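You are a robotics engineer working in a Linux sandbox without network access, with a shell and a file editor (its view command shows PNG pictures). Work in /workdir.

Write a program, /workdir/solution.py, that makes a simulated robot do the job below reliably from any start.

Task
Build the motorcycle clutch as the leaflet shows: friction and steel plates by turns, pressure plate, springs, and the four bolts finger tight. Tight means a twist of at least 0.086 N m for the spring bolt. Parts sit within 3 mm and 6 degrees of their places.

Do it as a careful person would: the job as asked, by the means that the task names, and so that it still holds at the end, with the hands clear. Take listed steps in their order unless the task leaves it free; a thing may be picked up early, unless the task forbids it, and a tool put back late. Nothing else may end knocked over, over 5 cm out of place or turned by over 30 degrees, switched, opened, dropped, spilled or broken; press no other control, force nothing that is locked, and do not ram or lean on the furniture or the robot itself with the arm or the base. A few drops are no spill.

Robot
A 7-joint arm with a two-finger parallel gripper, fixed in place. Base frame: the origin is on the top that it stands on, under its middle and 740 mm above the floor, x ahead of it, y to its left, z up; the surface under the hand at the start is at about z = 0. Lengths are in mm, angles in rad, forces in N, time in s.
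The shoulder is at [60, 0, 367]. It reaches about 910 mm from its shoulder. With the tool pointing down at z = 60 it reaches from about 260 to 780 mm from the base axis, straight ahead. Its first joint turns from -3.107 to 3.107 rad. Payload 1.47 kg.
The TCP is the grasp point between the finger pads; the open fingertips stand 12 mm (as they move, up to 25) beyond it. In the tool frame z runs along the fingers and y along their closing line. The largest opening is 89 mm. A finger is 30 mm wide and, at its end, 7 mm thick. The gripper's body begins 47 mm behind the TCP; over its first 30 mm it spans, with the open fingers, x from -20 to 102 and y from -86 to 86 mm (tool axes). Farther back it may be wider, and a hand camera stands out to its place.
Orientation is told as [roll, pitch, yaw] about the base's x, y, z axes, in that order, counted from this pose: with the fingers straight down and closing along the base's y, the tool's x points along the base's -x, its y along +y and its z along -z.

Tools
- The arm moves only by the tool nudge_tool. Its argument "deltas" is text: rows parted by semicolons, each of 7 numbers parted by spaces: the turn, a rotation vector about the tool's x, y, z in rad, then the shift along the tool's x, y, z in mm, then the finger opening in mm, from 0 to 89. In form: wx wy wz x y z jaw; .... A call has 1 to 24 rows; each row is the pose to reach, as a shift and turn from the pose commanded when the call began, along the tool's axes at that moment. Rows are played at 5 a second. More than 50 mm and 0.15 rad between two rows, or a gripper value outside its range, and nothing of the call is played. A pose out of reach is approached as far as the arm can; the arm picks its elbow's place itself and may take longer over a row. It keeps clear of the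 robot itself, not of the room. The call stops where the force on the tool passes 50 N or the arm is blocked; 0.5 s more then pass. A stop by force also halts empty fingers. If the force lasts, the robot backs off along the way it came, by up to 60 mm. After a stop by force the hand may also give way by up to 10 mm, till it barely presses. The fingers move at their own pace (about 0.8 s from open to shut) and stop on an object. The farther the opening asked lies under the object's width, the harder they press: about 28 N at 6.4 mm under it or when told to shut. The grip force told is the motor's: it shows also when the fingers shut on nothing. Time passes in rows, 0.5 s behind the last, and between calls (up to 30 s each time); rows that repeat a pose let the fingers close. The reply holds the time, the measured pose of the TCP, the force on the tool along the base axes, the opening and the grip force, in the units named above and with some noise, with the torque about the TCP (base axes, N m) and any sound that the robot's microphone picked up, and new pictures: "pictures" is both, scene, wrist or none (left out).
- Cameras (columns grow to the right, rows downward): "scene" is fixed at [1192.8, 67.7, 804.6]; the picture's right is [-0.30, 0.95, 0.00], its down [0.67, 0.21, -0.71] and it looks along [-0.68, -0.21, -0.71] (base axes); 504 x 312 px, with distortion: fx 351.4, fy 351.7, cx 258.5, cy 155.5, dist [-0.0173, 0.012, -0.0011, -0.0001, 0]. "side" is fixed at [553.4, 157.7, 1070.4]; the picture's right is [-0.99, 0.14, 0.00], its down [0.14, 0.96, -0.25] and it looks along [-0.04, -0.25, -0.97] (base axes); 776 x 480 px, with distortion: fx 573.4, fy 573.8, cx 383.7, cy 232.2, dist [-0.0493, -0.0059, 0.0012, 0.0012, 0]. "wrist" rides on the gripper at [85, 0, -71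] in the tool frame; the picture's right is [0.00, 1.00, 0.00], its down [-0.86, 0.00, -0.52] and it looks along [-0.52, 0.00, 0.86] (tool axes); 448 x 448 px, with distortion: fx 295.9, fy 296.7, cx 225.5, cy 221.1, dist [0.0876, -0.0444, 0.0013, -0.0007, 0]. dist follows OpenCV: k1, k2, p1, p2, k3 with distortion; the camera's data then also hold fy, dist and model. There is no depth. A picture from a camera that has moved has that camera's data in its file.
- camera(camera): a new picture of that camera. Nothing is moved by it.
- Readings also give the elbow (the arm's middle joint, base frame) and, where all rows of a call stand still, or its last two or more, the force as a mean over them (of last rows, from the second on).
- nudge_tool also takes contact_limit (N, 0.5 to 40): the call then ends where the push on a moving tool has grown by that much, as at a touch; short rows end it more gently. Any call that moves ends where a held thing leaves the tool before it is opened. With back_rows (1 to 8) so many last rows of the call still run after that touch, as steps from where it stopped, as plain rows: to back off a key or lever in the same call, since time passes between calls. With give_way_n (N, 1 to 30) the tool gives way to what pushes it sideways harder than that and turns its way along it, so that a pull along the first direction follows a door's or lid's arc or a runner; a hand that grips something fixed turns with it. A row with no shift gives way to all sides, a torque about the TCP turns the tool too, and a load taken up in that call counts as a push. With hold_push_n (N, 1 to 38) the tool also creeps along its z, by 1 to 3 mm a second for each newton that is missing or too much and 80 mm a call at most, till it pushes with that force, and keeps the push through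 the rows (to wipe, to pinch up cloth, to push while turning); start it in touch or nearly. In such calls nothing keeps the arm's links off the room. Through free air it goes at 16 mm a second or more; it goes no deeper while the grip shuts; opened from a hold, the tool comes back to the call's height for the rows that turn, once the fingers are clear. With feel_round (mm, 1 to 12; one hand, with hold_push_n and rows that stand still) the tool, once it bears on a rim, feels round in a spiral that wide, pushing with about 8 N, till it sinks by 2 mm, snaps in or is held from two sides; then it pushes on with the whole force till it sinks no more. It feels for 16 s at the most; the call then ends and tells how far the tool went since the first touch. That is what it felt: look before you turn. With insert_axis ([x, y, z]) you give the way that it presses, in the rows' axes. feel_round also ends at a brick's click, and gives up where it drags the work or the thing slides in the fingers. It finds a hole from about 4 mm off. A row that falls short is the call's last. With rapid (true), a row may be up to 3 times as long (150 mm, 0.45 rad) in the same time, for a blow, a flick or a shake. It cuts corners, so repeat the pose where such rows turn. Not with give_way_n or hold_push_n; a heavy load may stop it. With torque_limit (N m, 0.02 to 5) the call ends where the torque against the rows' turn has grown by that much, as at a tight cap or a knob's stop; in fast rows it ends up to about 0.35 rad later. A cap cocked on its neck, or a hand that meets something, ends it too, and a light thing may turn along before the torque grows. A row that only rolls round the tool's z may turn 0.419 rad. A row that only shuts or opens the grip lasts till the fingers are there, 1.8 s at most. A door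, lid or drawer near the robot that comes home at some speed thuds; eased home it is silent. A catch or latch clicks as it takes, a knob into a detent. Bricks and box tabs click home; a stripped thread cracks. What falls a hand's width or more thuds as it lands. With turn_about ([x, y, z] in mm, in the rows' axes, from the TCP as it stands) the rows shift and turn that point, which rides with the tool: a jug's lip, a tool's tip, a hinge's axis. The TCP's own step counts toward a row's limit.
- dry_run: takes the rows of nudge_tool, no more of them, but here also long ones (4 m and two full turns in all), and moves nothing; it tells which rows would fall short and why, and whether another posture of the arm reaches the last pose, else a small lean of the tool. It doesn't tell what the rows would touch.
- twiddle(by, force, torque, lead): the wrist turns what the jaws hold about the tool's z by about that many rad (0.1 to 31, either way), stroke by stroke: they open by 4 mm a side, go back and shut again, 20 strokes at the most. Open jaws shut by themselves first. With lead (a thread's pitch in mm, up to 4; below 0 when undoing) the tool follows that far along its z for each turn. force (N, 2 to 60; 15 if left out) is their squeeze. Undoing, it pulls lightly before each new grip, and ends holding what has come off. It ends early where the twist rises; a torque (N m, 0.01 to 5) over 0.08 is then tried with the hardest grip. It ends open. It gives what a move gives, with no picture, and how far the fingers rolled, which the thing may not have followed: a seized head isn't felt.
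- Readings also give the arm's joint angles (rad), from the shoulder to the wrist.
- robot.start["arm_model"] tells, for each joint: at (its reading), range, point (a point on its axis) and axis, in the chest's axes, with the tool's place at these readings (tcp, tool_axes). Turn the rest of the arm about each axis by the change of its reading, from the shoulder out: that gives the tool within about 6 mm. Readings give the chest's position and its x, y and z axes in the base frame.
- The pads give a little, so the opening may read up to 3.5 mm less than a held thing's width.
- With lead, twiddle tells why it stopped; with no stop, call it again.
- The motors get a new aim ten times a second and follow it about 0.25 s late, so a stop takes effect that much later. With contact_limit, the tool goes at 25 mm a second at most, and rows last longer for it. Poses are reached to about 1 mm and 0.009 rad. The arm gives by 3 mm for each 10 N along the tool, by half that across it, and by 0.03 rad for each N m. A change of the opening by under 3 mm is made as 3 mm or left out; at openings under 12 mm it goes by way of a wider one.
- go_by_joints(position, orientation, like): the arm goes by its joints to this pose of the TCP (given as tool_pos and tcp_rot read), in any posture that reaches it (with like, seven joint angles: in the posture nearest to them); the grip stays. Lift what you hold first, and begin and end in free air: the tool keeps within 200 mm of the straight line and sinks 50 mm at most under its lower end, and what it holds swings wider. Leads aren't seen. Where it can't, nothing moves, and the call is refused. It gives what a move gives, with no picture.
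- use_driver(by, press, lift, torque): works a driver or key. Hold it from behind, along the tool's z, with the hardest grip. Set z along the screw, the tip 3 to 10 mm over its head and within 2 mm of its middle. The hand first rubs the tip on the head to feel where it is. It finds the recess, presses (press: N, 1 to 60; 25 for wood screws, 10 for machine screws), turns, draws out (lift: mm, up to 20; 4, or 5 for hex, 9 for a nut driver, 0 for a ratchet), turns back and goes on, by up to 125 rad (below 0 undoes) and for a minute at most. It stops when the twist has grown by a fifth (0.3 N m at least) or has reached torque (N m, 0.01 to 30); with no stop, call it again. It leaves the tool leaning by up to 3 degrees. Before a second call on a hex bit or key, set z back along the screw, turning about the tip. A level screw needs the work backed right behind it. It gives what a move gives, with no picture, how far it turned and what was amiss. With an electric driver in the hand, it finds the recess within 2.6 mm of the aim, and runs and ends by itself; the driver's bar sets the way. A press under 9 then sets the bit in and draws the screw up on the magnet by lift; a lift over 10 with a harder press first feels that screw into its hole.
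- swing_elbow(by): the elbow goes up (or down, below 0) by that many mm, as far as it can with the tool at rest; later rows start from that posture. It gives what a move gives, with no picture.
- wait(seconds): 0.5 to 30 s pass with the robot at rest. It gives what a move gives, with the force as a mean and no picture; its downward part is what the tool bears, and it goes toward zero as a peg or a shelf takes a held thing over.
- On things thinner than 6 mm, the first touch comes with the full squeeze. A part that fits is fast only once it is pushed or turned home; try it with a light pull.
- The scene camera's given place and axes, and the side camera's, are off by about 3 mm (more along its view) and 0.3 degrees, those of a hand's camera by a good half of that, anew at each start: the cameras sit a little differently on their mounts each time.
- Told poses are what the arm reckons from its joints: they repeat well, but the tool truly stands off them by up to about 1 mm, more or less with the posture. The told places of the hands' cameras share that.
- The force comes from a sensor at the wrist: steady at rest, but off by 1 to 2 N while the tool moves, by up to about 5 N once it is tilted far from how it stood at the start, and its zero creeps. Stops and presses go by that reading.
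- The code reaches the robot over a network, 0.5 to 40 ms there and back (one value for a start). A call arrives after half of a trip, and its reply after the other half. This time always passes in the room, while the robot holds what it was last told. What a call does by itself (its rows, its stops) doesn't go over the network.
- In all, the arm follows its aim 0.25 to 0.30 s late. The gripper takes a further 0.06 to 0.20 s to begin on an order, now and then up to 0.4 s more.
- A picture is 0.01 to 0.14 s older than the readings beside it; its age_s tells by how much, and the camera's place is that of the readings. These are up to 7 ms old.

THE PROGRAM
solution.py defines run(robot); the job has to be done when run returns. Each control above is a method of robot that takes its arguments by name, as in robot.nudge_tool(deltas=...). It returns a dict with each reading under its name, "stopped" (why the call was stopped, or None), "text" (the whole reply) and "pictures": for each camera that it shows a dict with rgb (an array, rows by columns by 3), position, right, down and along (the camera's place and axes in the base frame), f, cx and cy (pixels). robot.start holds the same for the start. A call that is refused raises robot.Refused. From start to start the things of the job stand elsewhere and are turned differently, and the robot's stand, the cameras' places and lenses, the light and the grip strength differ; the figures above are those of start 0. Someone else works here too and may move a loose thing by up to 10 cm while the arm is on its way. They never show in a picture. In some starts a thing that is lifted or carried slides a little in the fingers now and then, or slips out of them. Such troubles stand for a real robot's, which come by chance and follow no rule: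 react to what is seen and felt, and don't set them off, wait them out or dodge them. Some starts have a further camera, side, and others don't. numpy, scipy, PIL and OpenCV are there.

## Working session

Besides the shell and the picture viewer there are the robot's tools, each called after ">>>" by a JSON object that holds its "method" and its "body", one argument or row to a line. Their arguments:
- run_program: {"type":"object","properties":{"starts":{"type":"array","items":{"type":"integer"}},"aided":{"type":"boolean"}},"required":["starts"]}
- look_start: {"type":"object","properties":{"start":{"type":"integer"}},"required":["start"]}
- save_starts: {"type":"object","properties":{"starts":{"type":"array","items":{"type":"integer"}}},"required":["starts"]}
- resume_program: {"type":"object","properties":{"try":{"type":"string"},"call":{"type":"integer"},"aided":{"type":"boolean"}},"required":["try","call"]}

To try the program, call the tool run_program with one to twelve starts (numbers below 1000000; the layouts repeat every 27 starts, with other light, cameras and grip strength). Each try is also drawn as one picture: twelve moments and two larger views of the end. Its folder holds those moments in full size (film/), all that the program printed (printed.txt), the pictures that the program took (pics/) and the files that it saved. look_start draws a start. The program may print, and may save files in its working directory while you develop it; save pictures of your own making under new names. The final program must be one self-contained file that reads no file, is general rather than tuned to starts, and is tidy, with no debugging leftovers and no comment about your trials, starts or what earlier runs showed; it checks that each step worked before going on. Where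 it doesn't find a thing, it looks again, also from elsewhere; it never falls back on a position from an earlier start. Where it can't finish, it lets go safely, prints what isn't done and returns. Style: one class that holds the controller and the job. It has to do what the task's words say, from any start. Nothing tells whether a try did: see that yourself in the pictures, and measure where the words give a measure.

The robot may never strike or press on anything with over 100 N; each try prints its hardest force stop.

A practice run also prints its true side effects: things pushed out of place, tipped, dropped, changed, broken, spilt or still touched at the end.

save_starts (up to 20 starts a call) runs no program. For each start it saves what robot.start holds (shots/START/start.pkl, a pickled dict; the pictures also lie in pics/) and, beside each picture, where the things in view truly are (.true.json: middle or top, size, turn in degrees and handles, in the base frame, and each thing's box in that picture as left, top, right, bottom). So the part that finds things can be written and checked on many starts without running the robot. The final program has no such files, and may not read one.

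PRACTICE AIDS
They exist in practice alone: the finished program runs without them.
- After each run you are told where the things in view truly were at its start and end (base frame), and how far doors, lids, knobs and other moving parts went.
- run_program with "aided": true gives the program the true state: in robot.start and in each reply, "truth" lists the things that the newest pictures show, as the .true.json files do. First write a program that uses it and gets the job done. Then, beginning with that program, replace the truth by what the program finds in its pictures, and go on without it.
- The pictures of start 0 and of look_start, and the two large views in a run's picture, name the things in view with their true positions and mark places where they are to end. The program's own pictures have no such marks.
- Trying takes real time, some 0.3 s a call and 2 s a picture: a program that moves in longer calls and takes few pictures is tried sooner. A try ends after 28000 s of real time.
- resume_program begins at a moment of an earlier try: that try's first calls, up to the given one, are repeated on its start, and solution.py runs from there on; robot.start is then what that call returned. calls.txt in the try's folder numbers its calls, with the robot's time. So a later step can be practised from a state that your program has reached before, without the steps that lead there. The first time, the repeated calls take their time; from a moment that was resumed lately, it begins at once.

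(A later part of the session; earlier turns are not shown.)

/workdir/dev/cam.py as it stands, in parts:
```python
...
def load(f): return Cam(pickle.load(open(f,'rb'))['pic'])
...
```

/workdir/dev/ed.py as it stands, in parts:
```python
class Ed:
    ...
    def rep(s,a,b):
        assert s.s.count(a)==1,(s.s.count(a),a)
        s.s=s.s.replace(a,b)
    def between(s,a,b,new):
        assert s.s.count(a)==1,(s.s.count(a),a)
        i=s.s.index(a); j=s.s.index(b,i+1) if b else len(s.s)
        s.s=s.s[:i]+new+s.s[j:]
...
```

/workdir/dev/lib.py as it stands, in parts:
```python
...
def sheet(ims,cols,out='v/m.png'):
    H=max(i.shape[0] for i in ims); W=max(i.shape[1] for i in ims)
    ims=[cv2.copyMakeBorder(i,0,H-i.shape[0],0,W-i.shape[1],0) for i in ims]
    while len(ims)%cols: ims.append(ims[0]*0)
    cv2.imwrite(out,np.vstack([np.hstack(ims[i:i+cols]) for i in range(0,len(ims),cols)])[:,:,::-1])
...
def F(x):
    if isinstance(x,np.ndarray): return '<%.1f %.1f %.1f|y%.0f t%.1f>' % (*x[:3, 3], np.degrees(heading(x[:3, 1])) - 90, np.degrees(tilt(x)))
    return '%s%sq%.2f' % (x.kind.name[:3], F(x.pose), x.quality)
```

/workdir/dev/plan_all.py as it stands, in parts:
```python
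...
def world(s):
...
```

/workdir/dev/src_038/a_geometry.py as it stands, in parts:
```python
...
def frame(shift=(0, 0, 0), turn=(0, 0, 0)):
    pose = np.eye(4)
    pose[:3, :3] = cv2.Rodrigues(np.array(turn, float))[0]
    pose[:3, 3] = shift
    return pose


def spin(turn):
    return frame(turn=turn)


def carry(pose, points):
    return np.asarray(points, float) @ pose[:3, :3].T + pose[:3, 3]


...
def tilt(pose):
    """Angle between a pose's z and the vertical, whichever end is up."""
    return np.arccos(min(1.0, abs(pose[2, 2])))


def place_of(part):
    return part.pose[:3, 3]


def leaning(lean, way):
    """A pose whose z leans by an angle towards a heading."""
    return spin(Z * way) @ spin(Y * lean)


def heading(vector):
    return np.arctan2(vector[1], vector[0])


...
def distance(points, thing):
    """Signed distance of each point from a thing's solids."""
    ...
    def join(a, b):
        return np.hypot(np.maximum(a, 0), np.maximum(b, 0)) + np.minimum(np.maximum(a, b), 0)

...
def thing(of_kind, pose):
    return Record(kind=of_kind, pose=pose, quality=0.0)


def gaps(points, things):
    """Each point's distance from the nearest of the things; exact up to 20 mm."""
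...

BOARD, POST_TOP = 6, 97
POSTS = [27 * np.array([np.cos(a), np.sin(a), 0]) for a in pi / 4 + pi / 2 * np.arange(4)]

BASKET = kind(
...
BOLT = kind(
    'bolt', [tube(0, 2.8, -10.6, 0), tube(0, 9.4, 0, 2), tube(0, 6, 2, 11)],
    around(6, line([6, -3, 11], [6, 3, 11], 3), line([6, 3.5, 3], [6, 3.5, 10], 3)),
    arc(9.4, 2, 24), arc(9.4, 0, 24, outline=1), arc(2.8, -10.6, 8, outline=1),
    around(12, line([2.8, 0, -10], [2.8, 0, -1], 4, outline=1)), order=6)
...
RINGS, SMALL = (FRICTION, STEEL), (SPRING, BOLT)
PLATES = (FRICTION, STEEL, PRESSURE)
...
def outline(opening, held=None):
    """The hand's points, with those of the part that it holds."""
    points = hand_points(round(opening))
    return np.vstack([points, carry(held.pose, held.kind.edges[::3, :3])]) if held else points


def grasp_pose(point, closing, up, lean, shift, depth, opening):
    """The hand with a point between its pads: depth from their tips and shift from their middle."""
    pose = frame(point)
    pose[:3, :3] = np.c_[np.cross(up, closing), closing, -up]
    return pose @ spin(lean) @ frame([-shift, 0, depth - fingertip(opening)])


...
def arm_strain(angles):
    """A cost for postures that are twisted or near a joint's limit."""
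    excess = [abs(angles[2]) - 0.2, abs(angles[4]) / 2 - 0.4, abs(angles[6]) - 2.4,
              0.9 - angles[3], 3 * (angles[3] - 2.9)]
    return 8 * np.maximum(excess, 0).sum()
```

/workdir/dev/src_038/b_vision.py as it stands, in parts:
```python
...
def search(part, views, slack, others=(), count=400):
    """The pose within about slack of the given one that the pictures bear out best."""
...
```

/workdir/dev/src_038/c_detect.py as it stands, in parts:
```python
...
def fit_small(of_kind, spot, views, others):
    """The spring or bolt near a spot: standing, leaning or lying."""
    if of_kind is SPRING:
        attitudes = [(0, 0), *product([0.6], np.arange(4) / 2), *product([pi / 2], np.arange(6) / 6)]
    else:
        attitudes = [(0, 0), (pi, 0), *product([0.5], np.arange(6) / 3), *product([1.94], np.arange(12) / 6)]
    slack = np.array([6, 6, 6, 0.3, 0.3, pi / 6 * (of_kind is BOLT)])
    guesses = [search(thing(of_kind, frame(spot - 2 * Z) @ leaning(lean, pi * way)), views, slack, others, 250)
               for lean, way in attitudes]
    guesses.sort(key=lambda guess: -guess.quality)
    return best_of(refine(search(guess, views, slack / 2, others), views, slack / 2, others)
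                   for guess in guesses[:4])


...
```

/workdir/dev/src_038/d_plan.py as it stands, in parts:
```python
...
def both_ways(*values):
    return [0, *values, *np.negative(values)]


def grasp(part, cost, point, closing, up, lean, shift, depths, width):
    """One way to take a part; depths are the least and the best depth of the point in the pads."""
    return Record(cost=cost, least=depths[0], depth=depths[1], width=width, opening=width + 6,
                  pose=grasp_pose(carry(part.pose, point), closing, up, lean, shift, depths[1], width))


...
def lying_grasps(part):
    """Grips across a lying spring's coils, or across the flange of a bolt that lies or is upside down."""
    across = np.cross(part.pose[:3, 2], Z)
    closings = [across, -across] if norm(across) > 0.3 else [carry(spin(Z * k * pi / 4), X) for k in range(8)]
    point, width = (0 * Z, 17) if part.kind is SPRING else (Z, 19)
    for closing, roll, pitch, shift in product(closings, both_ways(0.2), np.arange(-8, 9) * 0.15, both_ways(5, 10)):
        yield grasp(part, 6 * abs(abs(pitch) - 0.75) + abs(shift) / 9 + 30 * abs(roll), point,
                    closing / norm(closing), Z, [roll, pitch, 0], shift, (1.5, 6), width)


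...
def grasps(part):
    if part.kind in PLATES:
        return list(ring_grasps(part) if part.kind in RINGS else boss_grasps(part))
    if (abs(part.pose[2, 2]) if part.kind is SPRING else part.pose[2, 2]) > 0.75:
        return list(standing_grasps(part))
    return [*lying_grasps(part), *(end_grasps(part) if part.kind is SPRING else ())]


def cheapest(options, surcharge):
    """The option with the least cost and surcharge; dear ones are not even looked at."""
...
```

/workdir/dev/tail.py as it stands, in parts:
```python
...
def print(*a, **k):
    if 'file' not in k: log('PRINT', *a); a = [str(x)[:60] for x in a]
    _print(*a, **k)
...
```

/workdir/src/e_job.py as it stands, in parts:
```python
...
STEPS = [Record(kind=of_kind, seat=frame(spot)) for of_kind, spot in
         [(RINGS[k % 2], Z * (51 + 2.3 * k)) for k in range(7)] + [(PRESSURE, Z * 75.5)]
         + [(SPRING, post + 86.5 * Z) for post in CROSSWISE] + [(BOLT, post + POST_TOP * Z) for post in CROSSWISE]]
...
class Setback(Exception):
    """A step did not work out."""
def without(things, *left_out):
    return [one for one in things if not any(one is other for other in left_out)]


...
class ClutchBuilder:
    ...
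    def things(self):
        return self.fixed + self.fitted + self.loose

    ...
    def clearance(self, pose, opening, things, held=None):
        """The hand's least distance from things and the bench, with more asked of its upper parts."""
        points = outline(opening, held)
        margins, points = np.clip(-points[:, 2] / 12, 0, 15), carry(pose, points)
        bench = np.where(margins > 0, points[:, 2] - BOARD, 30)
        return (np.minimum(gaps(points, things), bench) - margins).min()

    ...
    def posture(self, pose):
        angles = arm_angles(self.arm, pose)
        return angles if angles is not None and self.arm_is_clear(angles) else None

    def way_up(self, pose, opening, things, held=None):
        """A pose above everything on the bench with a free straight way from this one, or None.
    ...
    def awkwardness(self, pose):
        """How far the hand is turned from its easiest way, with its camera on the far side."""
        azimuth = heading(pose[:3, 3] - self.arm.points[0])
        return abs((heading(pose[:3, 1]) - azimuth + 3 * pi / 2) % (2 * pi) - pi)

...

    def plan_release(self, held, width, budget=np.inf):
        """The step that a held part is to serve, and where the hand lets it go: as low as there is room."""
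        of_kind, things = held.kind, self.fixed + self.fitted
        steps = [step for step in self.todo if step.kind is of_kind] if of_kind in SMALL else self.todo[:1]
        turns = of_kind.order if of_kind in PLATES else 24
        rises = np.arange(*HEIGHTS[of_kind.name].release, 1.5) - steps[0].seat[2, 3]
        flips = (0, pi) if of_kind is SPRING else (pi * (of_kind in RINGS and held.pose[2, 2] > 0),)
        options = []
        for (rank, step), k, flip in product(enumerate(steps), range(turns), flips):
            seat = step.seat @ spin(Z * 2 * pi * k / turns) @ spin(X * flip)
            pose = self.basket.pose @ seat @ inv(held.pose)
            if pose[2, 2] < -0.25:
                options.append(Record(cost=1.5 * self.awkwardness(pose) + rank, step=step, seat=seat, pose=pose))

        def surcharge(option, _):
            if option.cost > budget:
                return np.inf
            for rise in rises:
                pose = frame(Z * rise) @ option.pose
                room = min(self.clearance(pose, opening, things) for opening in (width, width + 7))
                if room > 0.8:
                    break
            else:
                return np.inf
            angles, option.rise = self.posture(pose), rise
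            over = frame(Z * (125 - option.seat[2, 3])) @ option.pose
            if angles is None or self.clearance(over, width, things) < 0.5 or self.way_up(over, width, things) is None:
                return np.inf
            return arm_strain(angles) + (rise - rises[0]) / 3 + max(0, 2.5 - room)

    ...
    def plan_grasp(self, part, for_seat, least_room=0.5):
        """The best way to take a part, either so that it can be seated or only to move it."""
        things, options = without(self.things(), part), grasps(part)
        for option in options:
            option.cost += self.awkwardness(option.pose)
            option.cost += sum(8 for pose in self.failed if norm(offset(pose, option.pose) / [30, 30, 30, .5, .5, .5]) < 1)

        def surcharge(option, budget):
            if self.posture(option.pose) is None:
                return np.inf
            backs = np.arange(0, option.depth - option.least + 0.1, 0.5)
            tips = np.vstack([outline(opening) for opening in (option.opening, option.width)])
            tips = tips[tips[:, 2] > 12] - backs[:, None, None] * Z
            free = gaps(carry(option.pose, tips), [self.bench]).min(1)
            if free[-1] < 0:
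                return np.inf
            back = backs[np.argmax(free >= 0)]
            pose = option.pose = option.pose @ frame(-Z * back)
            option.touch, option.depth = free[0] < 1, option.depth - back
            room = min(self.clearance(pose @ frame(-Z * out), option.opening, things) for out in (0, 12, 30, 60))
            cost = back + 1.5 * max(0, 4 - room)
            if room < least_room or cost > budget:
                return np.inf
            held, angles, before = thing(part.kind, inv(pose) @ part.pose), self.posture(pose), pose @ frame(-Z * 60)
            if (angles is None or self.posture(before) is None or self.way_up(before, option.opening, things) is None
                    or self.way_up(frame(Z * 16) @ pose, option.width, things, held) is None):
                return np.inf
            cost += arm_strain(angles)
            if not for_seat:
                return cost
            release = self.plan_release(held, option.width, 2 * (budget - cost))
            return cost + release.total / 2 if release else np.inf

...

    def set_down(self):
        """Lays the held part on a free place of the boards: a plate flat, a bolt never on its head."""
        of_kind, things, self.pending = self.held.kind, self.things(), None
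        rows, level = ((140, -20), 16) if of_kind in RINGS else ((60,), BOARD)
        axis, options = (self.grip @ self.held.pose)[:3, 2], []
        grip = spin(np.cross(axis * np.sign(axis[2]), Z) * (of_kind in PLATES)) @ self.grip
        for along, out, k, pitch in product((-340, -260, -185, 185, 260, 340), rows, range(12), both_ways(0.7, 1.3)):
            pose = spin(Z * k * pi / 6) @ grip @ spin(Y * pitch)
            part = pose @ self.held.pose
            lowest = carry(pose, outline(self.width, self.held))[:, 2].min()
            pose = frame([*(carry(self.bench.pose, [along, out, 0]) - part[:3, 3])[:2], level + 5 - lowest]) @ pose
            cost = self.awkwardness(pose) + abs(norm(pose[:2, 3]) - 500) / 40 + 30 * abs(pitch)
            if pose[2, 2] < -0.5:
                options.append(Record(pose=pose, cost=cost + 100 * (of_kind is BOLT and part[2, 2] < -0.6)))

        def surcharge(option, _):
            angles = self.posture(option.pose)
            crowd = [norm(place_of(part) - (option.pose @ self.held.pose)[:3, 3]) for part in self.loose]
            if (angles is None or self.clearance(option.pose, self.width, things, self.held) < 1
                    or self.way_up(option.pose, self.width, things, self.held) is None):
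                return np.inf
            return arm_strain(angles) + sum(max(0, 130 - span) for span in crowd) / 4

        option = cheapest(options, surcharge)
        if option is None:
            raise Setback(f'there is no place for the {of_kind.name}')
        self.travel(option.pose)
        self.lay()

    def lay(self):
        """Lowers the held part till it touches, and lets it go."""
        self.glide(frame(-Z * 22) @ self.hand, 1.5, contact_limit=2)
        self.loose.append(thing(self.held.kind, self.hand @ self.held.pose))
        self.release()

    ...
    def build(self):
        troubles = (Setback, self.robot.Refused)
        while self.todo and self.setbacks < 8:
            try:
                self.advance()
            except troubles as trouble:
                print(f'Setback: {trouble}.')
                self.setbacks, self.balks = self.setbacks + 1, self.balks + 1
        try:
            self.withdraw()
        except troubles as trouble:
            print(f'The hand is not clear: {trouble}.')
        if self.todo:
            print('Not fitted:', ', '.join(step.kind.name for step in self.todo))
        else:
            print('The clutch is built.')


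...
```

```bash
cd /workdir; dev/lg 039_start77 | cut -c1-190 | grep -v 'measure_held\|plan_release\|\* nudge' | awk 'NR>60' | grep -n -A3 -B8 'PRINT' | head -150
```

```text
13- 329   483  place  [<509.9 177.8 134.1|y-180 t17.9> 0 [ 0.5  0.4 -0.1  2.  -0.3  0.8  0.7]] 
14- 333   489  sight_fitted fri<510.7 117.0 66.0|y-0 t0.2>q0.66 v79 
15- 333   489  ===== pressure plate 7
16- 335   493  inspect pre<193.9 90.7 16.0|y3 t0.5>q0.69  
17- 335   493  plan_grasp {cost=4.74 least=-1 depth=0.00 width=22 opening=28 pose=<197.7 95.4 46.6|y-132 t25.9> touch=False total=6.43}  
18- 348   513  pick  [20.30 pre<7.9 -0.0 30.4|y-138 t25.7>q0.00 [ 0.7  0.1 -0.   2.9 -0.1  0.6 -0. ]] 
19- 351   518    * go_by_joints the held thing left the tool; the commanded pose is now the  [511.4, 122.1, 174.9] F [0.1, 0.4, 0.4] w 0.0 
20- 351   518  place RAISED Setback('the pressure plate slipped out of the fingers')
21: 351   518  PRINT Setback: the pressure plate slipped out of the fingers.
22- 359   535  sight_fitted  v86 
23: 359   535  PRINT Setback: the pressure plate is not in its seat.
24- 359   535  ===== pressure plate 7
25- 371   592  search_for  [pre<511.2 130.3 92.6|y1 t32.4>q0.35] (43s)
26- 375   608  inspect   
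27- 435   868  search_for  [] (147s)
28: 435   868  PRINT Setback: no pressure plate is to be seen.
29- 435   868  ===== pressure plate 7
30- 495  1126  search_for  [] (140s)
31: 495  1126  PRINT Setback: no pressure plate is to be seen.
32- 495  1126  ===== pressure plate 7
33- 519  1246  search_for  [pre<513.9 132.1 101.7|y90 t24.2>q0.40] (83s)
34- 523  1264  inspect   
35- 585  1521  search_for  [] (147s)
36: 585  1521  PRINT Setback: no pressure plate is to be seen.
37- 585  1521  ===== pressure plate 7
38- 589  1537  search_for  [pre<514.7 130.6 96.5|y-180 t22.3>q0.49] (10s)
39- 593  1553  inspect   
40- 654  1812  search_for  [] (156s)
41: 654  1812  PRINT Setback: no pressure plate is to be seen.
42- 654  1812  ===== pressure plate 7
43- 662  1852  search_for  [pre<515.1 129.6 95.6|y-266 t26.1>q0.45] (23s)
44- 666  1868  inspect pre<513.9 132.4 101.9|y-267 t14.4>q0.56  
--
76- 843  2105  place  [<528.6 97.5 148.0|y-166 t0.9> 0 [ 0.2  0.3  0.   2.2  0.   0.6 -0.1]] 
77- 847  2110  sight_fitted spr<529.6 98.4 86.9|y0 t0.5>q0.51 v276 
78- 847  2110  ===== bolt 12
79- 855  2120  inspect bol<412.9 349.6 10.1|y-262 t70.5>q0.39  
80- 855  2120  plan_grasp {cost=2.93 least=1.50 depth=6.00 width=19 opening=25 pose=<412.4 353.1 31.1|y-82 t34.4> touch=False total=5.48}  
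81- 873  2145  pick  [18.90 bol<9.5 0.0 18.6|y-180 t75.4>q0.00 [ 1.   0.9 -0.1  1.6 -0.4  1.1 -0.5]] 
82- 876  2148    REFUSED go_by_joints it found no way there; nothing moved
83- 881  2156  place RAISED Setback("a move fell short: stopped in row 2: the force on the tool changed by as much as was asked; the commanded pose now lies on the row's line, as far along as t
84: 881  2156  PRINT Setback: a move fell short: stopped in row 2: the force on the tool changed by as much as was asked; the commanded pose now lies on the row's line, as far along as the tool
85- 884  2159      REFUSED go_by_joints it found no way there; nothing moved
86- 891  2170    set_down  <333.1 182.0 67.1|y-143 t34.1> 
87- 891  2170  place RAISED Setback('the bolt has to be taken anew')
88: 891  2170  PRINT Setback: the bolt has to be taken anew.
89- 891  2170  ===== bolt 12
90- 901  2183  inspect bol<585.9 308.8 14.6|y-122 t1.5>q0.51  
91- 901  2183  plan_grasp {cost=0.05 least=4 depth=7.00 width=14 opening=20 pose=<585.3 308.2 43.7|y-152 t1.5> touch=False total=0.06}  
--
124-1105  2858  sight_fitted bol<491.5 135.5 97.4|y20 t1.5>q0.35 v313 
125-1105  2858  ===== bolt 15
126-1112  2868  inspect bol<326.1 177.0 16.0|y38 t70.1>q0.41  
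127-1112  2868  plan_grasp   (4s)
128-1112  2868  plan_grasp {cost=2.08 least=1.50 depth=6.00 width=19 opening=25 pose=<328.8 179.1 37.0|y-142 t34.4> touch=False total=2.08}  
129-1124  2889  pick  [18.90 bol<8.8 0.0 19.4|y-180 t76.1>q0.00 [ 0.6  0.5 -0.   2.2 -0.   1.  -0. ]] 
130-1132  2899    set_down  <333.3 183.2 66.9|y-142 t33.9> 
131-1132  2899  place RAISED Setback('the bolt has to be taken anew')
132:1132  2899  PRINT Setback: the bolt has to be taken anew.
133-1132  2899  ===== bolt 15
134-1141  2912  inspect bol<325.3 176.7 15.8|y37 t72.0>q0.45  
135-1141  2912  plan_grasp   (4s)
136-1141  2912  plan_grasp {cost=3.66 least=1.50 depth=6.00 width=19 opening=25 pose=<323.8 175.6 34.3|y-143 t8.6> touch=False total=3.66}  
137-1153  2935  pick  [18.90 bol<-1.2 0.0 18.8|y-181 t63.1>q0.00 [ 0.5  0.3  0.1  2.9  0.2 -0.2 -0.2]] 
138-1161  2945    set_down  <322.6 175.4 65.8|y-143 t8.4> 
139-1161  2945  place RAISED Setback('the bolt has to be taken anew')
140:1161  2945  PRINT Setback: the bolt has to be taken anew.
141-1161  2945  ===== bolt 15
142-1170  2957  inspect bol<325.8 177.8 15.8|y39 t69.1>q0.45  
143-1170  2957  plan_grasp   (4s)
144-1170  2957  plan_grasp {cost=10.10 least=1.50 depth=6.00 width=19 opening=25 pose=<328.5 179.9 36.9|y-141 t34.4> touch=False total=10.10}  
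145-1182  2980  pick  [18.90 bol<8.0 -0.0 19.2|y-180 t76.8>q0.00 [ 0.6  0.6 -0.   2.2 -0.   1.  -0. ]] 
146-1190  2990    set_down  <333.5 183.2 67.5|y-141 t34.2> 
147-1190  2990  place RAISED Setback('the bolt has to be taken anew')
148:1190  2990  PRINT Setback: the bolt has to be taken anew.
149-1190  2990  ===== bolt 15
150-1199  3004  inspect bol<326.2 177.1 16.1|y40 t70.1>q0.43  
151-1199  3004  plan_grasp   (4s)
152-1199  3004  plan_grasp {cost=11.71 least=1.50 depth=6.00 width=19 opening=25 pose=<324.7 175.8 34.6|y-140 t8.6> touch=False total=11.71}  
153-1211  3027  pick  [18.90 bol<-0.9 0.0 18.7|y-179 t61.4>q0.00 [ 0.4  0.3  0.3  2.8  0.6 -0.2 -0.6]] 
154-1219  3038    set_down  <322.0 174.3 65.9|y-140 t8.3> 
155-1219  3038  place RAISED Setback('the bolt has to be taken anew')
156:1219  3038  PRINT Setback: the bolt has to be taken anew.
157-1219  3038  ===== bolt 15
158-1228  3050  inspect bol<325.9 177.9 16.1|y38 t69.9>q0.45  
159-1228  3050  plan_grasp   (4s)
160-1228  3050  plan_grasp {cost=13.56 least=1.50 depth=5.50 width=19 opening=25 pose=<329.0 175.4 34.9|y38 t11.5> touch=True total=16.73}  
161-1240  3073  pick  [18.90 bol<1.5 0.1 19.0|y-0 t70.0>q0.00 [0.4 0.3 0.1 2.7 0.8 0.2 2.3]] 
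162-1248  3085    set_down  <322.8 181.7 65.6|y-172 t11.7> 
163-1248  3085  place RAISED Setback('the bolt has to be taken anew')
164:1248  3085  PRINT Setback: the bolt has to be taken anew.
165-1248  3085  ===== bolt 15
166-1257  3098  inspect bol<326.1 174.9 16.3|y-171 t70.0>q0.44  
167-1257  3098  plan_grasp   (5s)
168-1257  3098  plan_grasp {cost=3.14 least=1.50 depth=5.50 width=19 opening=25 pose=<330.9 175.5 34.6|y-172 t17.2> touch=True total=3.64}  
169-1269  3122  pick  [18.90 bol<1.3 0.0 18.5|y-3 t52.6>q0.00 [0.5 0.4 0.  2.5 0.2 0.5 0.2]] 
170-1277  3132    set_down  <332.2 181.2 66.0|y-143 t17.4> 
171-1277  3132  place RAISED Setback('the bolt has to be taken anew')
172:1277  3132  PRINT Setback: the bolt has to be taken anew.
173-1277  3132  ===== bolt 15
174-1286  3145  inspect bol<325.4 175.8 16.2|y-141 t70.0>q0.43  
175-1286  3145  plan_grasp   (4s)
176-1286  3145  plan_grasp {cost=10.21 least=1.50 depth=3.50 width=19 opening=25 pose=<333.3 176.2 38.0|y35 t44.5> touch=True total=16.96}  
177-1299  3168  pick  [18.90 bol<-10.4 0.1 19.9|y-174 t28.5>q0.00 [ 0.5  0.7 -0.   2.   0.1  1.2  2.9]] 
178-1307  3178    set_down  <321.1 191.6 65.5|y-235 t44.3> 
179-1307  3178  place RAISED Setback('the bolt has to be taken anew')
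180:1307  3178  PRINT Setback: the bolt has to be taken anew.
181-1307  3178  ===== bolt 15
182-1317  3192  inspect bol<326.3 177.5 16.1|y-44 t69.8>q0.42  
183-1317  3192  plan_grasp   (6s)
184-1317  3192  plan_grasp {cost=3.72 least=1.50 depth=5.50 width=19 opening=25 pose=<329.8 174.0 35.5|y-225 t25.8> touch=True total=4.42}  
185-1325  3210  pick RAISED Setback('the bolt has moved')
186:1325  3210  PRINT Setback: the bolt has moved.
187:1326  3212  PRINT Not fitted: bolt
```

```bash
cd /workdir; awk '$1>=873 && $1<=892' runs/039_start77/c.txt | cut -c1-330; grep -n "slipped\|BOLT" /dev/null; dev/lg 039_start77 260 | awk '$1>=873 && $1<=891'
```

```text
873 glide move nudge_tool  0.0000 -0.0000 -0.0000 -8.995 -0.119 -13.232 0.0 {} -> [412.9, 352.5, 47.2] [-0.009, -0.597, -1.434] F [0.1, 0.5, 0.7] w 18.9 None
874 look _look2 nudge_tool 0.0000 0.0000 0.0000 0.000 0.000 0.000 0.0 {'pictures': 'wrist'} -> [412.9, 352.4, 46.9] [-0.009, -0.597, -1.434] F [0.0, 0.7, 0.2] w 18.9 None
875 glide move nudge_tool  0.0000 -0.0000 -0.0000 -143.898 -13.279 -44.966 0.0 {} -> [412.3, 258.5, 165.2] [-0.009, -0.597, -1.434] F [-0.1, 0.6, 0.3] w 18.9 None
877 take_posture swing go_by_joints  {'position': [479.7106827736476, 205.84166599078168, 153.51719011614028]} -> [479.5, 205.8, 153.8] [0.944, -0.024, -3.063] F [-0.2, 0.7, 1.0] w 18.4 None
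878 take_posture swing go_by_joints  {'position': [529.8780108085458, 155.98004940523253, 155.96428837267086]} -> [530.0, 155.9, 155.4] [-0.002, 1.312, 1.58] F [0.0, 0.6, 0.6] w 18.4 None
879 glide move nudge_tool -0.0006 -0.0013 0.0011 -28.995 0.137 7.592 0.0 {} -> [529.4, 155.7, 126.1] [-0.002, 1.311, 1.58] F [0.1, 0.6, 0.8] w 18.4 None
880 look _look2 nudge_tool 0.0000 0.0000 0.0000 0.000 0.000 0.000 0.0 {'pictures': 'wrist'} -> [529.4, 155.9, 126.3] [-0.002, 1.311, 1.58] F [0.4, 0.9, 0.7] w 18.4 None
881 glide move nudge_tool  -0.0041 0.0016 0.0054 -18.270 0.630 3.730 0.0 {'contact_limit': 5} -> [530.0, 156.8, 118.4] [-0.005, 1.314, 1.574] F [0.2, 0.7, 1.7] w 18.4 stopped in row 2: the force on the tool changed by as much as was asked; the commanded pose now lies on the row's line, as far along as the tool got
882 look _look2 nudge_tool 0.0000 0.0000 0.0000 0.000 0.000 0.000 0.0 {'pictures': 'wrist'} -> [529.8, 156.6, 118.1] [-0.004, 1.314, 1.576] F [0.2, 0.5, 1.0] w 18.4 None
883 glide move nudge_tool  0.0000 -0.0000 -0.0000 36.552 -0.038 -9.598 0.0 {} -> [529.2, 156.4, 156.3] [-0.005, 1.309, 1.574] F [-0.4, 0.5, 0.9] w 18.4 None
885 take_posture swing go_by_joints  {'position': [429.07533355220426, 154.17186754403315, 148.77287521612345]} -> [429.3, 154.4, 148.8] [0.889, 0.033, 2.74] F [0.3, 0.5, 0.3] w 18.4 None
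886 take_posture swing go_by_joints  {'position': [327.90093642350973, 177.36806307059115, 166.15585750131604]} -> [328.5, 177.5, 166.5] [-0.005, -0.6, -2.484] F [-0.1, 0.3, 0.4] w 18.4 None
887 glide move nudge_tool  0.0024 0.0030 -0.0023 69.752 0.253 102.939 0.0 {} -> [328.0, 177.6, 41.8] [-0.01, -0.595, -2.484] F [-0.1, 0.6, 0.3] w 18.4 None
888 glide lay nudge_tool  -0.0000 0.0000 -0.0000 12.331 0.182 18.218 0.0 {'contact_limit': 2} -> [327.9, 177.6, 36.8] [-0.01, -0.595, -2.482] F [0.2, 0.7, 0.9] w 18.4 stopped in row 5: the force on the tool changed by as much as was asked; the commanded pose now lies on the row's line, as far along as the tool got
889 set_opening release nudge_tool  0.0000 0.0000 0.0000 0.000 0.000 0.000 25.4 {} -> [327.9, 177.6, 36.8] [-0.01, -0.595, -2.482] F [0.0, 0.6, 0.6] w 24.8 None
890 glide move nudge_tool  -0.0000 -0.0000 -0.0000 0.000 0.000 -12.000 25.4 {} -> [332.6, 181.8, 46.7] [-0.01, -0.594, -2.482] F [0.2, 0.4, 0.4] w 25.3 None
891 glide move nudge_tool  -0.0000 0.0000 0.0000 -11.194 -0.166 -16.573 25.4 {} -> [333.1, 182.0, 67.1] [-0.01, -0.595, -2.482] F [0.2, 0.8, 0.7] w 25.3 None
892 glide move nudge_tool  -0.0000 -0.0000 -0.0000 -54.479 -0.805 -80.488 25.4 {} -> [332.5, 182.1, 164.1] [-0.011, -0.594, -2.482] F [0.0, 0.8, 0.4] w 25.3 None
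 873  2145  pick  [18.90 bol<9.5 0.0 18.6|y-180 t75.4>q0.00 [ 1.   0.9 -0.1  1.6 -0.4  1.1 -0.5]] 
 874  2146    measure_held bol<413.5 349.8 26.3|y-262 t70.7>q0.35 [bol<9.4 0.4 18.5|y-180 t75.1>q0.35 18.90 v281 true-est [-0.5  1.2 -1.3] tilt 110] 
 874  2146    plan_release {cost=2.82 step=step seat=<19.1 19.1 97.0|y-90 t0.0> pose=<529.9 156.0 92.8|y-269 t75.1> rise=6.50 total=5.53}  
 876  2148    REFUSED go_by_joints it found no way there; nothing moved
 880  2155    measure_held bol<530.3 134.7 131.3|y-90 t0.3>q0.36 [bol<10.3 -0.7 19.3|y-180 t75.2>q0.36 18.40 v282 true-est [-0.3  0.3 -0.3] tilt 1] 
 881  2156    * nudge_tool stopped in row 2: the force on the tool changed by as much a [530.0, 156.8, 118.4] F [0.2, 0.7, 1.7] w 18.4 
 881  2156  place RAISED Setback("a move fell short: stopped in row 2: the force on the tool changed by as much as was asked; the commanded pose now lies on the row's line, as far along as the tool got")
 881  2156  PRINT Setback: a move fell short: stopped in row 2: the force on the tool changed by as much as was asked; the commanded pose now lies on the row's line, as far along as the tool got.
 882  2157    measure_held bol<530.5 135.4 123.1|y-90 t0.3>q0.33 [bol<10.3 -0.6 19.3|y-180 t75.2>q0.33 18.40 v283 true-est [-0.5  0.6 -0.1] tilt 1] 
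 882  2157    plan_release   
 884  2159      REFUSED go_by_joints it found no way there; nothing moved
 888  2166      * nudge_tool stopped in row 5: the force on the tool changed by as much a [327.9, 177.6, 36.8] F [0.2, 0.7, 0.9] w 18.4 
 891  2170    set_down  <333.1 182.0 67.1|y-143 t34.1> 
 891  2170  place RAISED Setback('the bolt has to be taken anew')
 891  2170  PRINT Setback: the bolt has to be taken anew.
 891  2170  ===== bolt 12
```

```bash
cd /workdir; grep -h "^ *[0-9]* *[0-9]* *place  \[" runs/03[5-9]*/log.txt | python3 -c "
import sys,re
for l in sys.stdin:
    t=float(re.search(r't([0-9.]+)>',l).group(1))
    if t>35: print(l.strip()[:140])
"; cat dev/ed.py
```

```text
357   563  place  [<425.0 -155.1 130.6|y-210 t55.3> 0 [-0.2  0.7 -0.   2.9  0.2 -1.4  0.1]]
547   778  place  [<447.2 -245.3 125.7|y-208 t62.7> 0 [-0.6  0.9 -0.   2.7 -0.1 -1.5 -0. ]]
592   838  place  [<425.6 -264.1 127.5|y-224 t75.0> 0 [-0.1  1.1 -0.4  2.6  0.4 -1.6  0.5]]
313   450  place  [<524.7 17.8 157.6|y-180 t35.2> 0 [0.  0.7 0.  1.5 0.  1.5 0. ]]
402   572  place  [<496.1 64.7 131.9|y-103 t66.8> 0 [ 0.6  0.9 -0.1  1.7 -0.7  1.6 -0.5]]
340   519  place  [<538.1 170.3 123.5|y-106 t66.2> 0 [ 0.7  1.2 -0.1  1.  -0.6  1.9 -0.6]]
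376   577  place  [<461.0 89.3 130.8|y-165 t52.6> 0 [ 0.2  0.7  0.   2.9 -0.1 -1.3 -0. ]]
419   638  place  [<460.5 126.7 133.2|y-164 t61.6> 0 [ 0.3  0.8  0.   2.8  0.  -1.5  0. ]]
424   606  place  [<498.0 -192.1 125.7|y-150 t67.2> 0 [-0.   1.1 -0.1  1.2 -0.5  1.9 -0.5]]
356   500  place  [<388.4 -195.0 131.0|y-208 t50.8> 0 [-0.6  0.6 -0.   2.9 -0.1 -1.3 -0. ]]
424   616  place  [<486.8 -181.7 123.6|y54 t70.4> 0 [ 0.2  0.9 -0.2  1.7 -0.8  1.5  2.6]]
373   502  place  [<555.7 143.6 133.4|y-164 t44.9> 0 [ 0.3  1.2  0.   0.8 -0.   1.9  0. ]]
358   553  place  [<486.6 -109.9 123.7|y58 t70.4> 0 [ 0.3  0.9 -0.2  1.7 -0.7  1.6  2.6]] (3s)
717  1293  place  [<487.1 -41.3 122.6|y75 t75.5> 0 [ 0.5  0.9 -0.2  1.8 -0.8  1.5  2.7]]
300   453  place  [<526.3 17.5 156.4|y-180 t35.2> 0 [0.  0.7 0.  1.5 0.  1.5 0. ]]
465   730  place  [<559.7 0.1 136.2|y-177 t46.2> 0 [ 0.   1.1  0.   0.9 -0.   1.9 -0. ]]
328   471  place  [<555.7 143.8 133.6|y-164 t41.4> 0 [ 0.3  1.1  0.   1.  -0.   1.8  0. ]]
470   671  place  [<421.2 -271.5 121.7|y-209 t75.6> 0 [-1.2  1.2  0.4  2.5 -0.4 -1.6 -0.6]]
345   507  place  [<495.4 65.2 134.3|y-101 t67.3> 0 [ 0.6  0.8 -0.1  1.7 -0.7  1.6 -0.5]]
369   556  place  [<540.4 170.4 129.2|y-108 t65.3> 0 [ 0.7  1.3 -0.1  0.9 -0.5  2.  -0.6]]
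410   616  place  [<461.3 90.5 134.9|y-165 t59.5> 0 [ 0.2  0.8 -0.   2.8 -0.1 -1.5 -0. ]]
468   695  place  [<462.1 128.8 132.2|y-164 t50.7> 0 [ 0.4  0.6 -0.   2.8  0.1 -1.2  0. ]]
543   803  place  [<529.7 169.8 127.2|y88 t73.4> 0 [ 0.8  1.1 -0.2  1.3 -0.7  1.8  2.5]]
class Ed:
    def __init__(s,p): s.p='/workdir/'+p; s.s=open(s.p).read()
    def rep(s,a,b):
        assert s.s.count(a)==1,(s.s.count(a),a)
        s.s=s.s.replace(a,b)
    def between(s,a,b,new):
        assert s.s.count(a)==1,(s.s.count(a),a)
        i=s.s.index(a); j=s.s.index(b,i+1) if b else len(s.s)
        s.s=s.s[:i]+new+s.s[j:]
    def __enter__(s): return s
    def __exit__(s,t,*a):
        if t is None: open(s.p,'w').write(s.s)
```

```bash
cd /workdir; python3 - <<'EOF'
exec(open('/workdir/dev/ed.py').read())
with Ed('src/d_plan.py') as e:
    e.rep("yield grasp(part, 6 * abs(abs(pitch) - 0.75) + abs(shift) / 9 + 30 * abs(roll), point,",
          "yield grasp(part, 2 * abs(pitch) + abs(shift) / 9 + 30 * abs(roll), point,")
    e.rep("np.arange(-8, 9) * 0.15, both_ways(5, 10))", "np.arange(-13, 14) / 10, both_ways(5, 9))")
with Ed('src/e_job.py') as e:
    e.rep("def plan_release(self, held, width, budget=np.inf):", "def plan_release(self, held, width, budget=np.inf, spare=0):")
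    e.rep("""            if pose[2, 2] < -0.25:
                options.append(Record(cost=1.5 * self.awkwardness(pose) + rank, step=step, seat=seat, pose=pose))
""", """            cost = 1.5 * self.awkwardness(pose) + 12 * max(0, tilt(pose) - 0.8) + rank
            if pose[2, 2] < -0.22 - 0.04 * spare and cost < budget:
                options.append(Record(cost=cost, step=step, seat=seat, pose=pose))
""")
    e.rep("""            if option.cost > budget:
                return np.inf
            for rise in rises:""", """            for rise in rises:""")
    e.rep("if room > 0.8:", "if room > 0.8 + spare:")
    e.rep("""            if self.posture(option.pose) is None:
                return np.inf
            backs =""", """            backs =""")
    e.rep("""            room = min(self.clearance(pose @ frame(-Z * out), option.opening, things) for out in (0, 12, 30, 60))
""", """            angles = self.posture(pose)
            if angles is None:
                return np.inf
            room = min(self.clearance(pose @ frame(-Z * out), option.opening, things) for out in (0, 12, 30, 60))
""")
    e.rep("""            held, angles, before = thing(part.kind, inv(pose) @ part.pose), self.posture(pose), pose @ frame(-Z * 60)
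            if (angles is None or self.posture(before) is None or self.way_up(before, option.opening, things) is None
""", """            held, before = thing(part.kind, inv(pose) @ part.pose), pose @ frame(-Z * 60)
            if (self.posture(before) is None or self.way_up(before, option.opening, things) is None
""")
    e.rep("release = self.plan_release(held, option.width, 2 * (budget - cost))", "release = self.plan_release(held, option.width, 2 * (budget - cost), spare=part.kind in SMALL)")
    e.rep("""        things, options = without(self.things(), part), grasps(part)
""", """        things, options = without(self.things(), part), grasps(part)
        if for_seat and part.kind is BOLT:
            options = [option for option in options if option.pose[:3, 2] @ part.pose[:3, 2] < -0.25]
""")
    e.between("    def set_down(self):", "    def lay(self):", '''    def set_down(self):
        """Lays the held part on a free place of the boards: a plate flat, a bolt so that it can be seated next."""
        of_kind, things, self.pending = self.held.kind, self.things(), None
        rows, level = ((140, -20), 16) if of_kind in RINGS else ((60,), BOARD)
        axis, options = (self.grip @ self.held.pose)[:3, 2], []
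        grip = spin(np.cross(axis * np.sign(axis[2]), Z) * (of_kind in PLATES)) @ self.grip
        for along, out, k, pitch in product((-340, -260, -185, 185, 260, 340), rows, range(12), both_ways(0.7, 1.3)):
            pose = spin(Z * k * pi / 6) @ grip @ spin(Y * pitch)
            part = pose @ self.held.pose
            lowest = carry(pose, outline(self.width, self.held))[:, 2].min()
            pose = frame([*(carry(self.bench.pose, [along, out, 0]) - part[:3, 3])[:2], level + 5 - lowest]) @ pose
            cost = self.awkwardness(pose) + abs(norm(pose[:2, 3]) - 500) / 40 + 30 * abs(pitch)
            if pose[2, 2] < -0.5:
                options.append(Record(pose=pose, cost=cost + 100 * (of_kind is BOLT and part[2, 2] < -0.6)))

        def surcharge(option, _):
            angles, laid = self.posture(option.pose), option.pose @ self.held.pose
            if (angles is None or self.clearance(option.pose, self.width, things, self.held) < 1
                    or self.way_up(option.pose, self.width, things, self.held) is None):
                return np.inf
            cost = arm_strain(angles) + sum(max(0, 130 - norm(place_of(part) - laid[:3, 3])) for part in self.loose) / 4
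            if of_kind is not BOLT:
                return cost
            lying = frame([*laid[:2, 3], BOARD + 9.3]) @ leaning(BOLT_LEAN, heading(laid[:3, 2]))
            retake = self.plan_grasp(thing(BOLT, lying), True, least_room=3)
            return cost + (retake.total if retake else 40)

        option = cheapest(options, surcharge)
        if option is None:
            raise Setback(f'there is no place for the {of_kind.name}')
        self.travel(option.pose)
        self.lay()

''')
    e.rep("self.setbacks < 8", "self.setbacks < 12")
with Ed('src/a_geometry.py') as e:
    e.rep("BOARD, POST_TOP = 6, 97\n", "BOARD, POST_TOP = 6, 97\nBOLT_LEAN = 1.94  # a loose bolt lies on its flange and its head, with the thread pointing a little up\n")
with Ed('src/c_detect.py') as e:
    e.rep("product([1.94], np.arange(12) / 6)", "product([BOLT_LEAN], np.arange(12) / 6)")
EOF
cat > dev/t31.py <<'EOF'
# offline: lying bolts -> (regrasp) -> release, for layouts x last seat
exec(open('/workdir/dev/plan_all.py').read().split("if __name__")[0])
rng=np.random.default_rng(int(sys.argv[1]))
def jitter(p,mm,rad): return frame(p[:3,3]+rng.normal(0,mm,3)*[1,1,.3])@spin(rng.normal(0,rad,3))@frame(-p[:3,3])@p
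for s in map(int,sys.argv[2:]):
  for last in range(4):
    b=world(s); b.ready=True; b.loose=[]; b.racks=b.fixed[-1]
    b.todo=[STEPS[12+last]]; b.fitted=[thing(st.kind,b.basket.pose@st.seat) for st in STEPS if st is not b.todo[0]]
    while True:
        u,v=rng.uniform(-400,400),rng.uniform(-80,260)
        z=9.3+(6 if distance(carry(b.bench.pose,[u,v,3.]),b.bench)<0 else 0)
        pose=b.bench.pose@frame([u,v,z])@leaning(1.94,rng.uniform(0,2*pi))
        if gaps(pose[None,:3,3],b.fixed)[0]>19 and norm(pose[:2,3])<760: break
    out=['L%d seat%d u%.0f v%.0f r%.0f'%(s,last,u,v,norm(pose[:2,3]))]; t=time.process_time()
    for n in range(5):
        p=thing(BOLT,pose); b.loose=[p]; b.held=None
        pl=b.plan_grasp(p,True); seatable=bool(pl); pl=pl or b.plan_grasp(p,False)
        if not pl: out.append('NOGRASP'); break
        b.failed.append(pl.pose)
        b.loose=[]; b.grip=b.hand=pl.pose; b.width=18.8; h=inv(pl.pose)@pose
        b.held=thing(BOLT,jitter(h,.6,.025))
        r=b.plan_release(b.held,18.8)
        out.append('%s g%.0f%s t%.0f'%('S' if seatable else 'm',np.degrees(tilt(pl.pose)),'u' if pl.pose[2,0]>0 else 'd',pl.total))
        if r: out.append('OK a%.0f'%np.degrees(tilt(r.pose))); break
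        def travel(g): b.hand=g
        b.travel=travel; b.lay=lambda:None
        b.set_down(); laid=b.hand@h
        pose=frame([*(laid[:2,3]+rng.normal(0,2,2)),15.3])@leaning(1.94,heading(laid[:3,2])+rng.normal(0,.06))
        out.append('-> u%.0f'%(inv(b.bench.pose)@pose)[0,3])
    print(' '.join(out),'%.0fs'%(time.process_time()-t),flush=True)
EOF
ls shots; (timeout 550 python3 dev/t31.py 1 1 4 20 22 23 3 5 > /tmp/a.txt 2>&1 &) ; timeout 550 python3 dev/t31.py 2 8 10 13 17 26 0 2 > /tmp/b.txt 2>&1; cat /tmp/a.txt /tmp/b.txt
```

```text
0
1
10
11
12
13
14
15
16
17
18
19
2
20
21
22
23
24
25
26
3
4
5
6
7
8
9
L1 seat0 u9 v243 r542 S g52u t15 OK a60 2s
L1 seat1 u-176 v85 r717 m g0d t4 -> u179 m g0d t0 -> u184 m g29d t2 -> u185 m g0d t7 -> u183 m g11u t1 -> u186 162s
L1 seat2 u-62 v120 r602 m g0d t5 -> u-188 S g52u t12 OK a60 29s
L1 seat3 u-190 v63 r733 m g0d t1 -> u186 m g0d t0 -> u185 m g0d t8 -> u181 m g29u t3 -> u186 m g29u t11 -> u183 194s
L4 seat0 u-88 v251 r560 S g52u t10 OK a61 1s
L8 seat0 u107 v249 r449 S g52u t14 OK a60 1s
L8 seat1 u-145 v234 r693 m g0d t0 -> u182 m g0d t0 -> u187 m g0d t8 -> u188 m g11d t12 -> u184 m g11d t1 -> u185 171s
L8 seat2 u-163 v-77 r733 m g17d t4 -> u-183 S g52u t12 OK a57 26s
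L8 seat3 u328 v247 r241 m g23d t3 -> u188 m g0d t1 -> u187 m g0d t0 -> u187 m g0d t8 -> u185 m g13u t14 -> u182 151s
L10 seat0 u-88 v113 r466 m g0d t4 -> u187 S g52u t12 OK a60 29s
```

```bash
cd /workdir; pkill -f t31.py; cat > dev/t30.py <<'EOF'
exec(open('/workdir/dev/plan_all.py').read().split("if __name__")[0])
s,last,spare=map(int,sys.argv[1:4])
b=world(s); b.ready=True; b.loose=[]; b.racks=b.fixed[-1]
b.todo=[STEPS[12+last]]; b.fitted=[thing(st.kind,b.basket.pose@st.seat) for st in STEPS if st is not b.todo[0]]
print('basket',F(b.basket.pose),[carry(b.basket.pose,s.seat[:3,3]).round() for s in b.todo], 'robot in bench',carry(inv(b.bench.pose),[0,0,0]))
for side in (1,-1):
  for al in range(30,76,5):
    row=[]
    for shift in (-12,-9,-5,0,5,9):
        pose=grasp_pose(Z*1.,Y,Z,Y*side*np.radians(al),shift,3.5,19)
        r=b.plan_release(thing(BOLT,inv(pose)),19,spare=spare)
        row.append('   --     ' if not r else '%4.1f y%4.0f'%(r.total,np.degrees(heading(-r.pose[:3,2]))))
    print('cam','up  ' if pose[2,0]>0 else 'down',al,' | '.join(row))
EOF
python3 dev/t30.py 1 1 1; python3 dev/t30.py 1 1 0
```

```text
basket <476.0 -287.7 0.0|y-225 t0.0> [array([ 503., -288.,   97.])] robot in bench [540.04 133.19   0.  ]
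cam up   30  0.1 y 150 |  0.1 y 150 |  0.1 y 150 |  0.1 y 150 |  0.7 y 150 |  7.4 y -60
cam up   35  0.1 y 150 |  0.4 y 150 |  0.4 y 150 |  0.3 y 150 |  6.3 y -75 |  7.5 y -60
cam up   40  0.1 y 150 |  0.6 y 150 |  0.7 y 150 |  0.6 y 150 |  7.7 y -60 |  8.0 y -60
cam up   45  0.1 y 150 |    --      |    --      |  0.8 y 150 |    --      |    --     
cam up   50  1.0 y 150 |    --      |    --      |    --      |    --      |    --     
cam up   55  2.0 y 150 |    --      |    --      |    --      |    --      |    --     
cam up   60  3.0 y 150 |    --      |    --      |    --      |    --      |    --     
cam up   65  4.1 y 150 |    --      |    --      |    --      |    --      |    --     
cam up   70  5.1 y 150 |    --      |    --      |    --      |    --      |    --     
cam up   75    --      |    --      |    --      |    --      |    --      |    --     
cam down 30  0.1 y -30 |  0.1 y -30 |  0.1 y -30 |  0.1 y -30 |  0.1 y -30 |  0.1 y -30
cam down 35  0.1 y -30 |  0.2 y -30 |  0.2 y -30 |  0.3 y -30 |  0.4 y -30 |  0.4 y -30
cam down 40  1.6 y -60 |  1.5 y -60 |  1.1 y -60 |  1.6 y -15 |  1.3 y -15 |  1.2 y -45
cam down 45    --      |    --      |    --      |  2.9 y-120 |    --      |    --     
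cam down 50    --      |    --      |    --      |    --      |    --      |    --     
cam down 55    --      |    --      |    --      |    --      |    --      |    --     
cam down 60    --      |    --      |    --      |    --      |    --      |    --     
cam down 65    --      |    --      |    --      |    --      |    --      |    --     
cam down 70    --      |    --      |    --      |    --      |    --      |    --     
cam down 75    --      |    --      |    --      |    --      |    --      |    --     
basket <476.0 -287.7 0.0|y-225 t0.0> [array([ 503., -288.,   97.])] robot in bench [540.04 133.19   0.  ]
cam up   30  0.1 y 150 |  0.1 y 150 |  0.1 y 150 |  0.1 y 150 |  0.7 y 150 |  6.5 y -75
cam up   35  0.1 y 150 |  0.4 y 150 |  0.4 y 150 |  0.3 y 150 |  1.6 y 165 |  7.5 y -60
cam up   40  0.1 y 150 |  0.6 y 150 |  0.7 y 150 |  0.6 y 150 |  7.7 y -60 |  8.0 y -60
cam up   45  0.1 y 150 |  0.8 y 150 |  0.9 y 150 |  0.8 y 150 |    --      |    --     
cam up   50  1.0 y 150 |  1.8 y 150 |  1.9 y 150 |  1.8 y 150 |    --      |    --     
cam up   55  2.0 y 150 |  3.0 y 150 |  3.0 y 150 |  3.2 y 135 |    --      |    --     
cam up   60  3.0 y 150 |  4.0 y 150 |  4.1 y 150 |    --      |    --      |    --     
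cam up   65  4.1 y 150 |  5.1 y 150 |  5.9 y 135 |    --      |    --      |    --     
cam up   70  5.1 y 150 |  6.1 y 150 |    --      |    --      |    --      |    --     
cam up   75  7.5 y 135 |    --      |    --      |    --      |    --      |    --     
cam down 30  0.1 y -30 |  0.1 y -30 |  0.1 y -30 |  0.1 y -30 |  0.1 y -30 |  0.1 y -30
cam down 35  0.1 y -30 |  0.2 y -30 |  0.2 y -30 |  0.3 y -30 |  0.4 y -30 |  0.4 y -30
cam down 40  1.6 y -60 |  1.5 y -60 |  1.1 y -60 |  1.6 y -15 |  1.3 y -15 |  1.2 y -45
cam down 45    --      |    --      |    --      |  1.9 y -75 |  1.9 y -75 |  1.8 y -75
cam down 50    --      |    --      |    --      |  4.4 y-120 |  3.3 y -90 |  3.2 y -90
cam down 55    --      |    --      |    --      |  6.4 y-135 |  4.8 y-105 |  4.4 y -90
cam down 60    --      |    --      |    --      |    --      |  5.9 y-105 |  5.6 y -90
cam down 65    --      |    --      |    --      |    --      |  9.4 y-135 |  6.8 y-105
cam down 70    --      |    --      |    --      |    --      |    --      |  8.6 y-120
cam down 75    --      |    --      |    --      |    --      |    --      |    --     
```

```bash
cd /workdir; python3 - <<'EOF'
import cv2,glob,numpy as np
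ims=[]
for s in (0,2,6,7,9,11):
    f=glob.glob(f'shots/{s}/pics/*scene.png')[0]; ims.append(cv2.imread(f))
cv2.imwrite('v/m.png',np.vstack([np.hstack(ims[:3]),np.hstack(ims[3:])]))
EOF
ls v | head -30
```

```text
a.txt
b.txt
c.txt
m.png
m2.png
scene0.png
scene1.png
scene2.png
```

View /workdir/v/m.png

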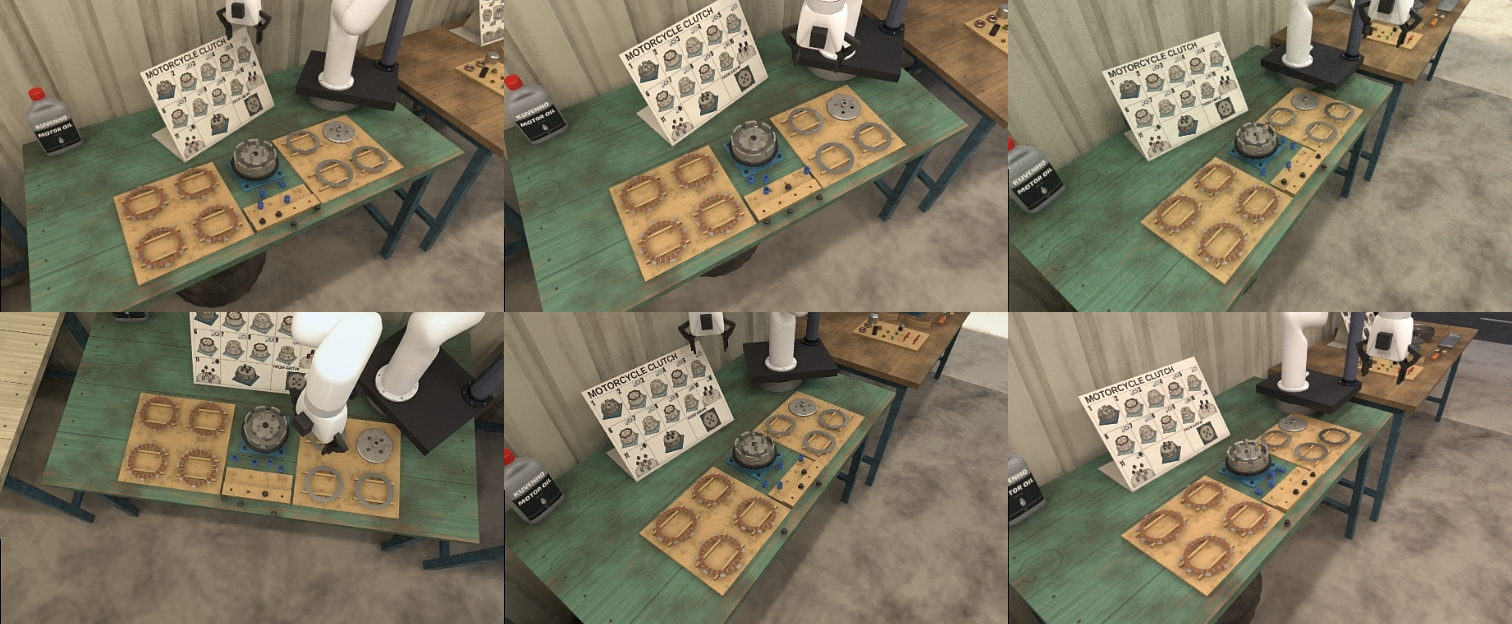

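```bash
cd /workdir; python3 - <<'EOF'
exec(open('/workdir/dev/lib.py').read())
best=[]
for f in glob.glob('runs/039_start7[3-9]/v*.pkl'):
    d=pickle.load(open(f,'rb'))
    th=[p for n,p in d['things'] if n.startswith('leaflet')]
    if not th: continue
    P=d['pic']; c=carry(th[0],[0,-140,60]); w=c-P['position']; r=norm(w)
    cosang=w@P['along']/r; face=-w@(th[0][:3,1]*.9+Z*.4)/r
    best.append((cosang>0.9 and face/r or 0,f))
best.sort(reverse=True); print(best[:4])
ims=[cv2.resize(pickle.load(open(f,'rb'))['pic']['rgb'],None,fx=1.7,fy=1.7,interpolation=cv2.INTER_CUBIC) for _,f in best[:2]]
sheet(ims,2)
EOF
```

```text
[(np.float64(0.0036821034103117784), 'runs/039_start78/v097.pkl'), (np.float64(0.003668718450402891), 'runs/039_start73/v068.pkl'), (np.float64(0.0036547093241553206), 'runs/039_start75/v074.pkl'), (np.float64(0.003592752797918032), 'runs/039_start78/v032.pkl')]
```

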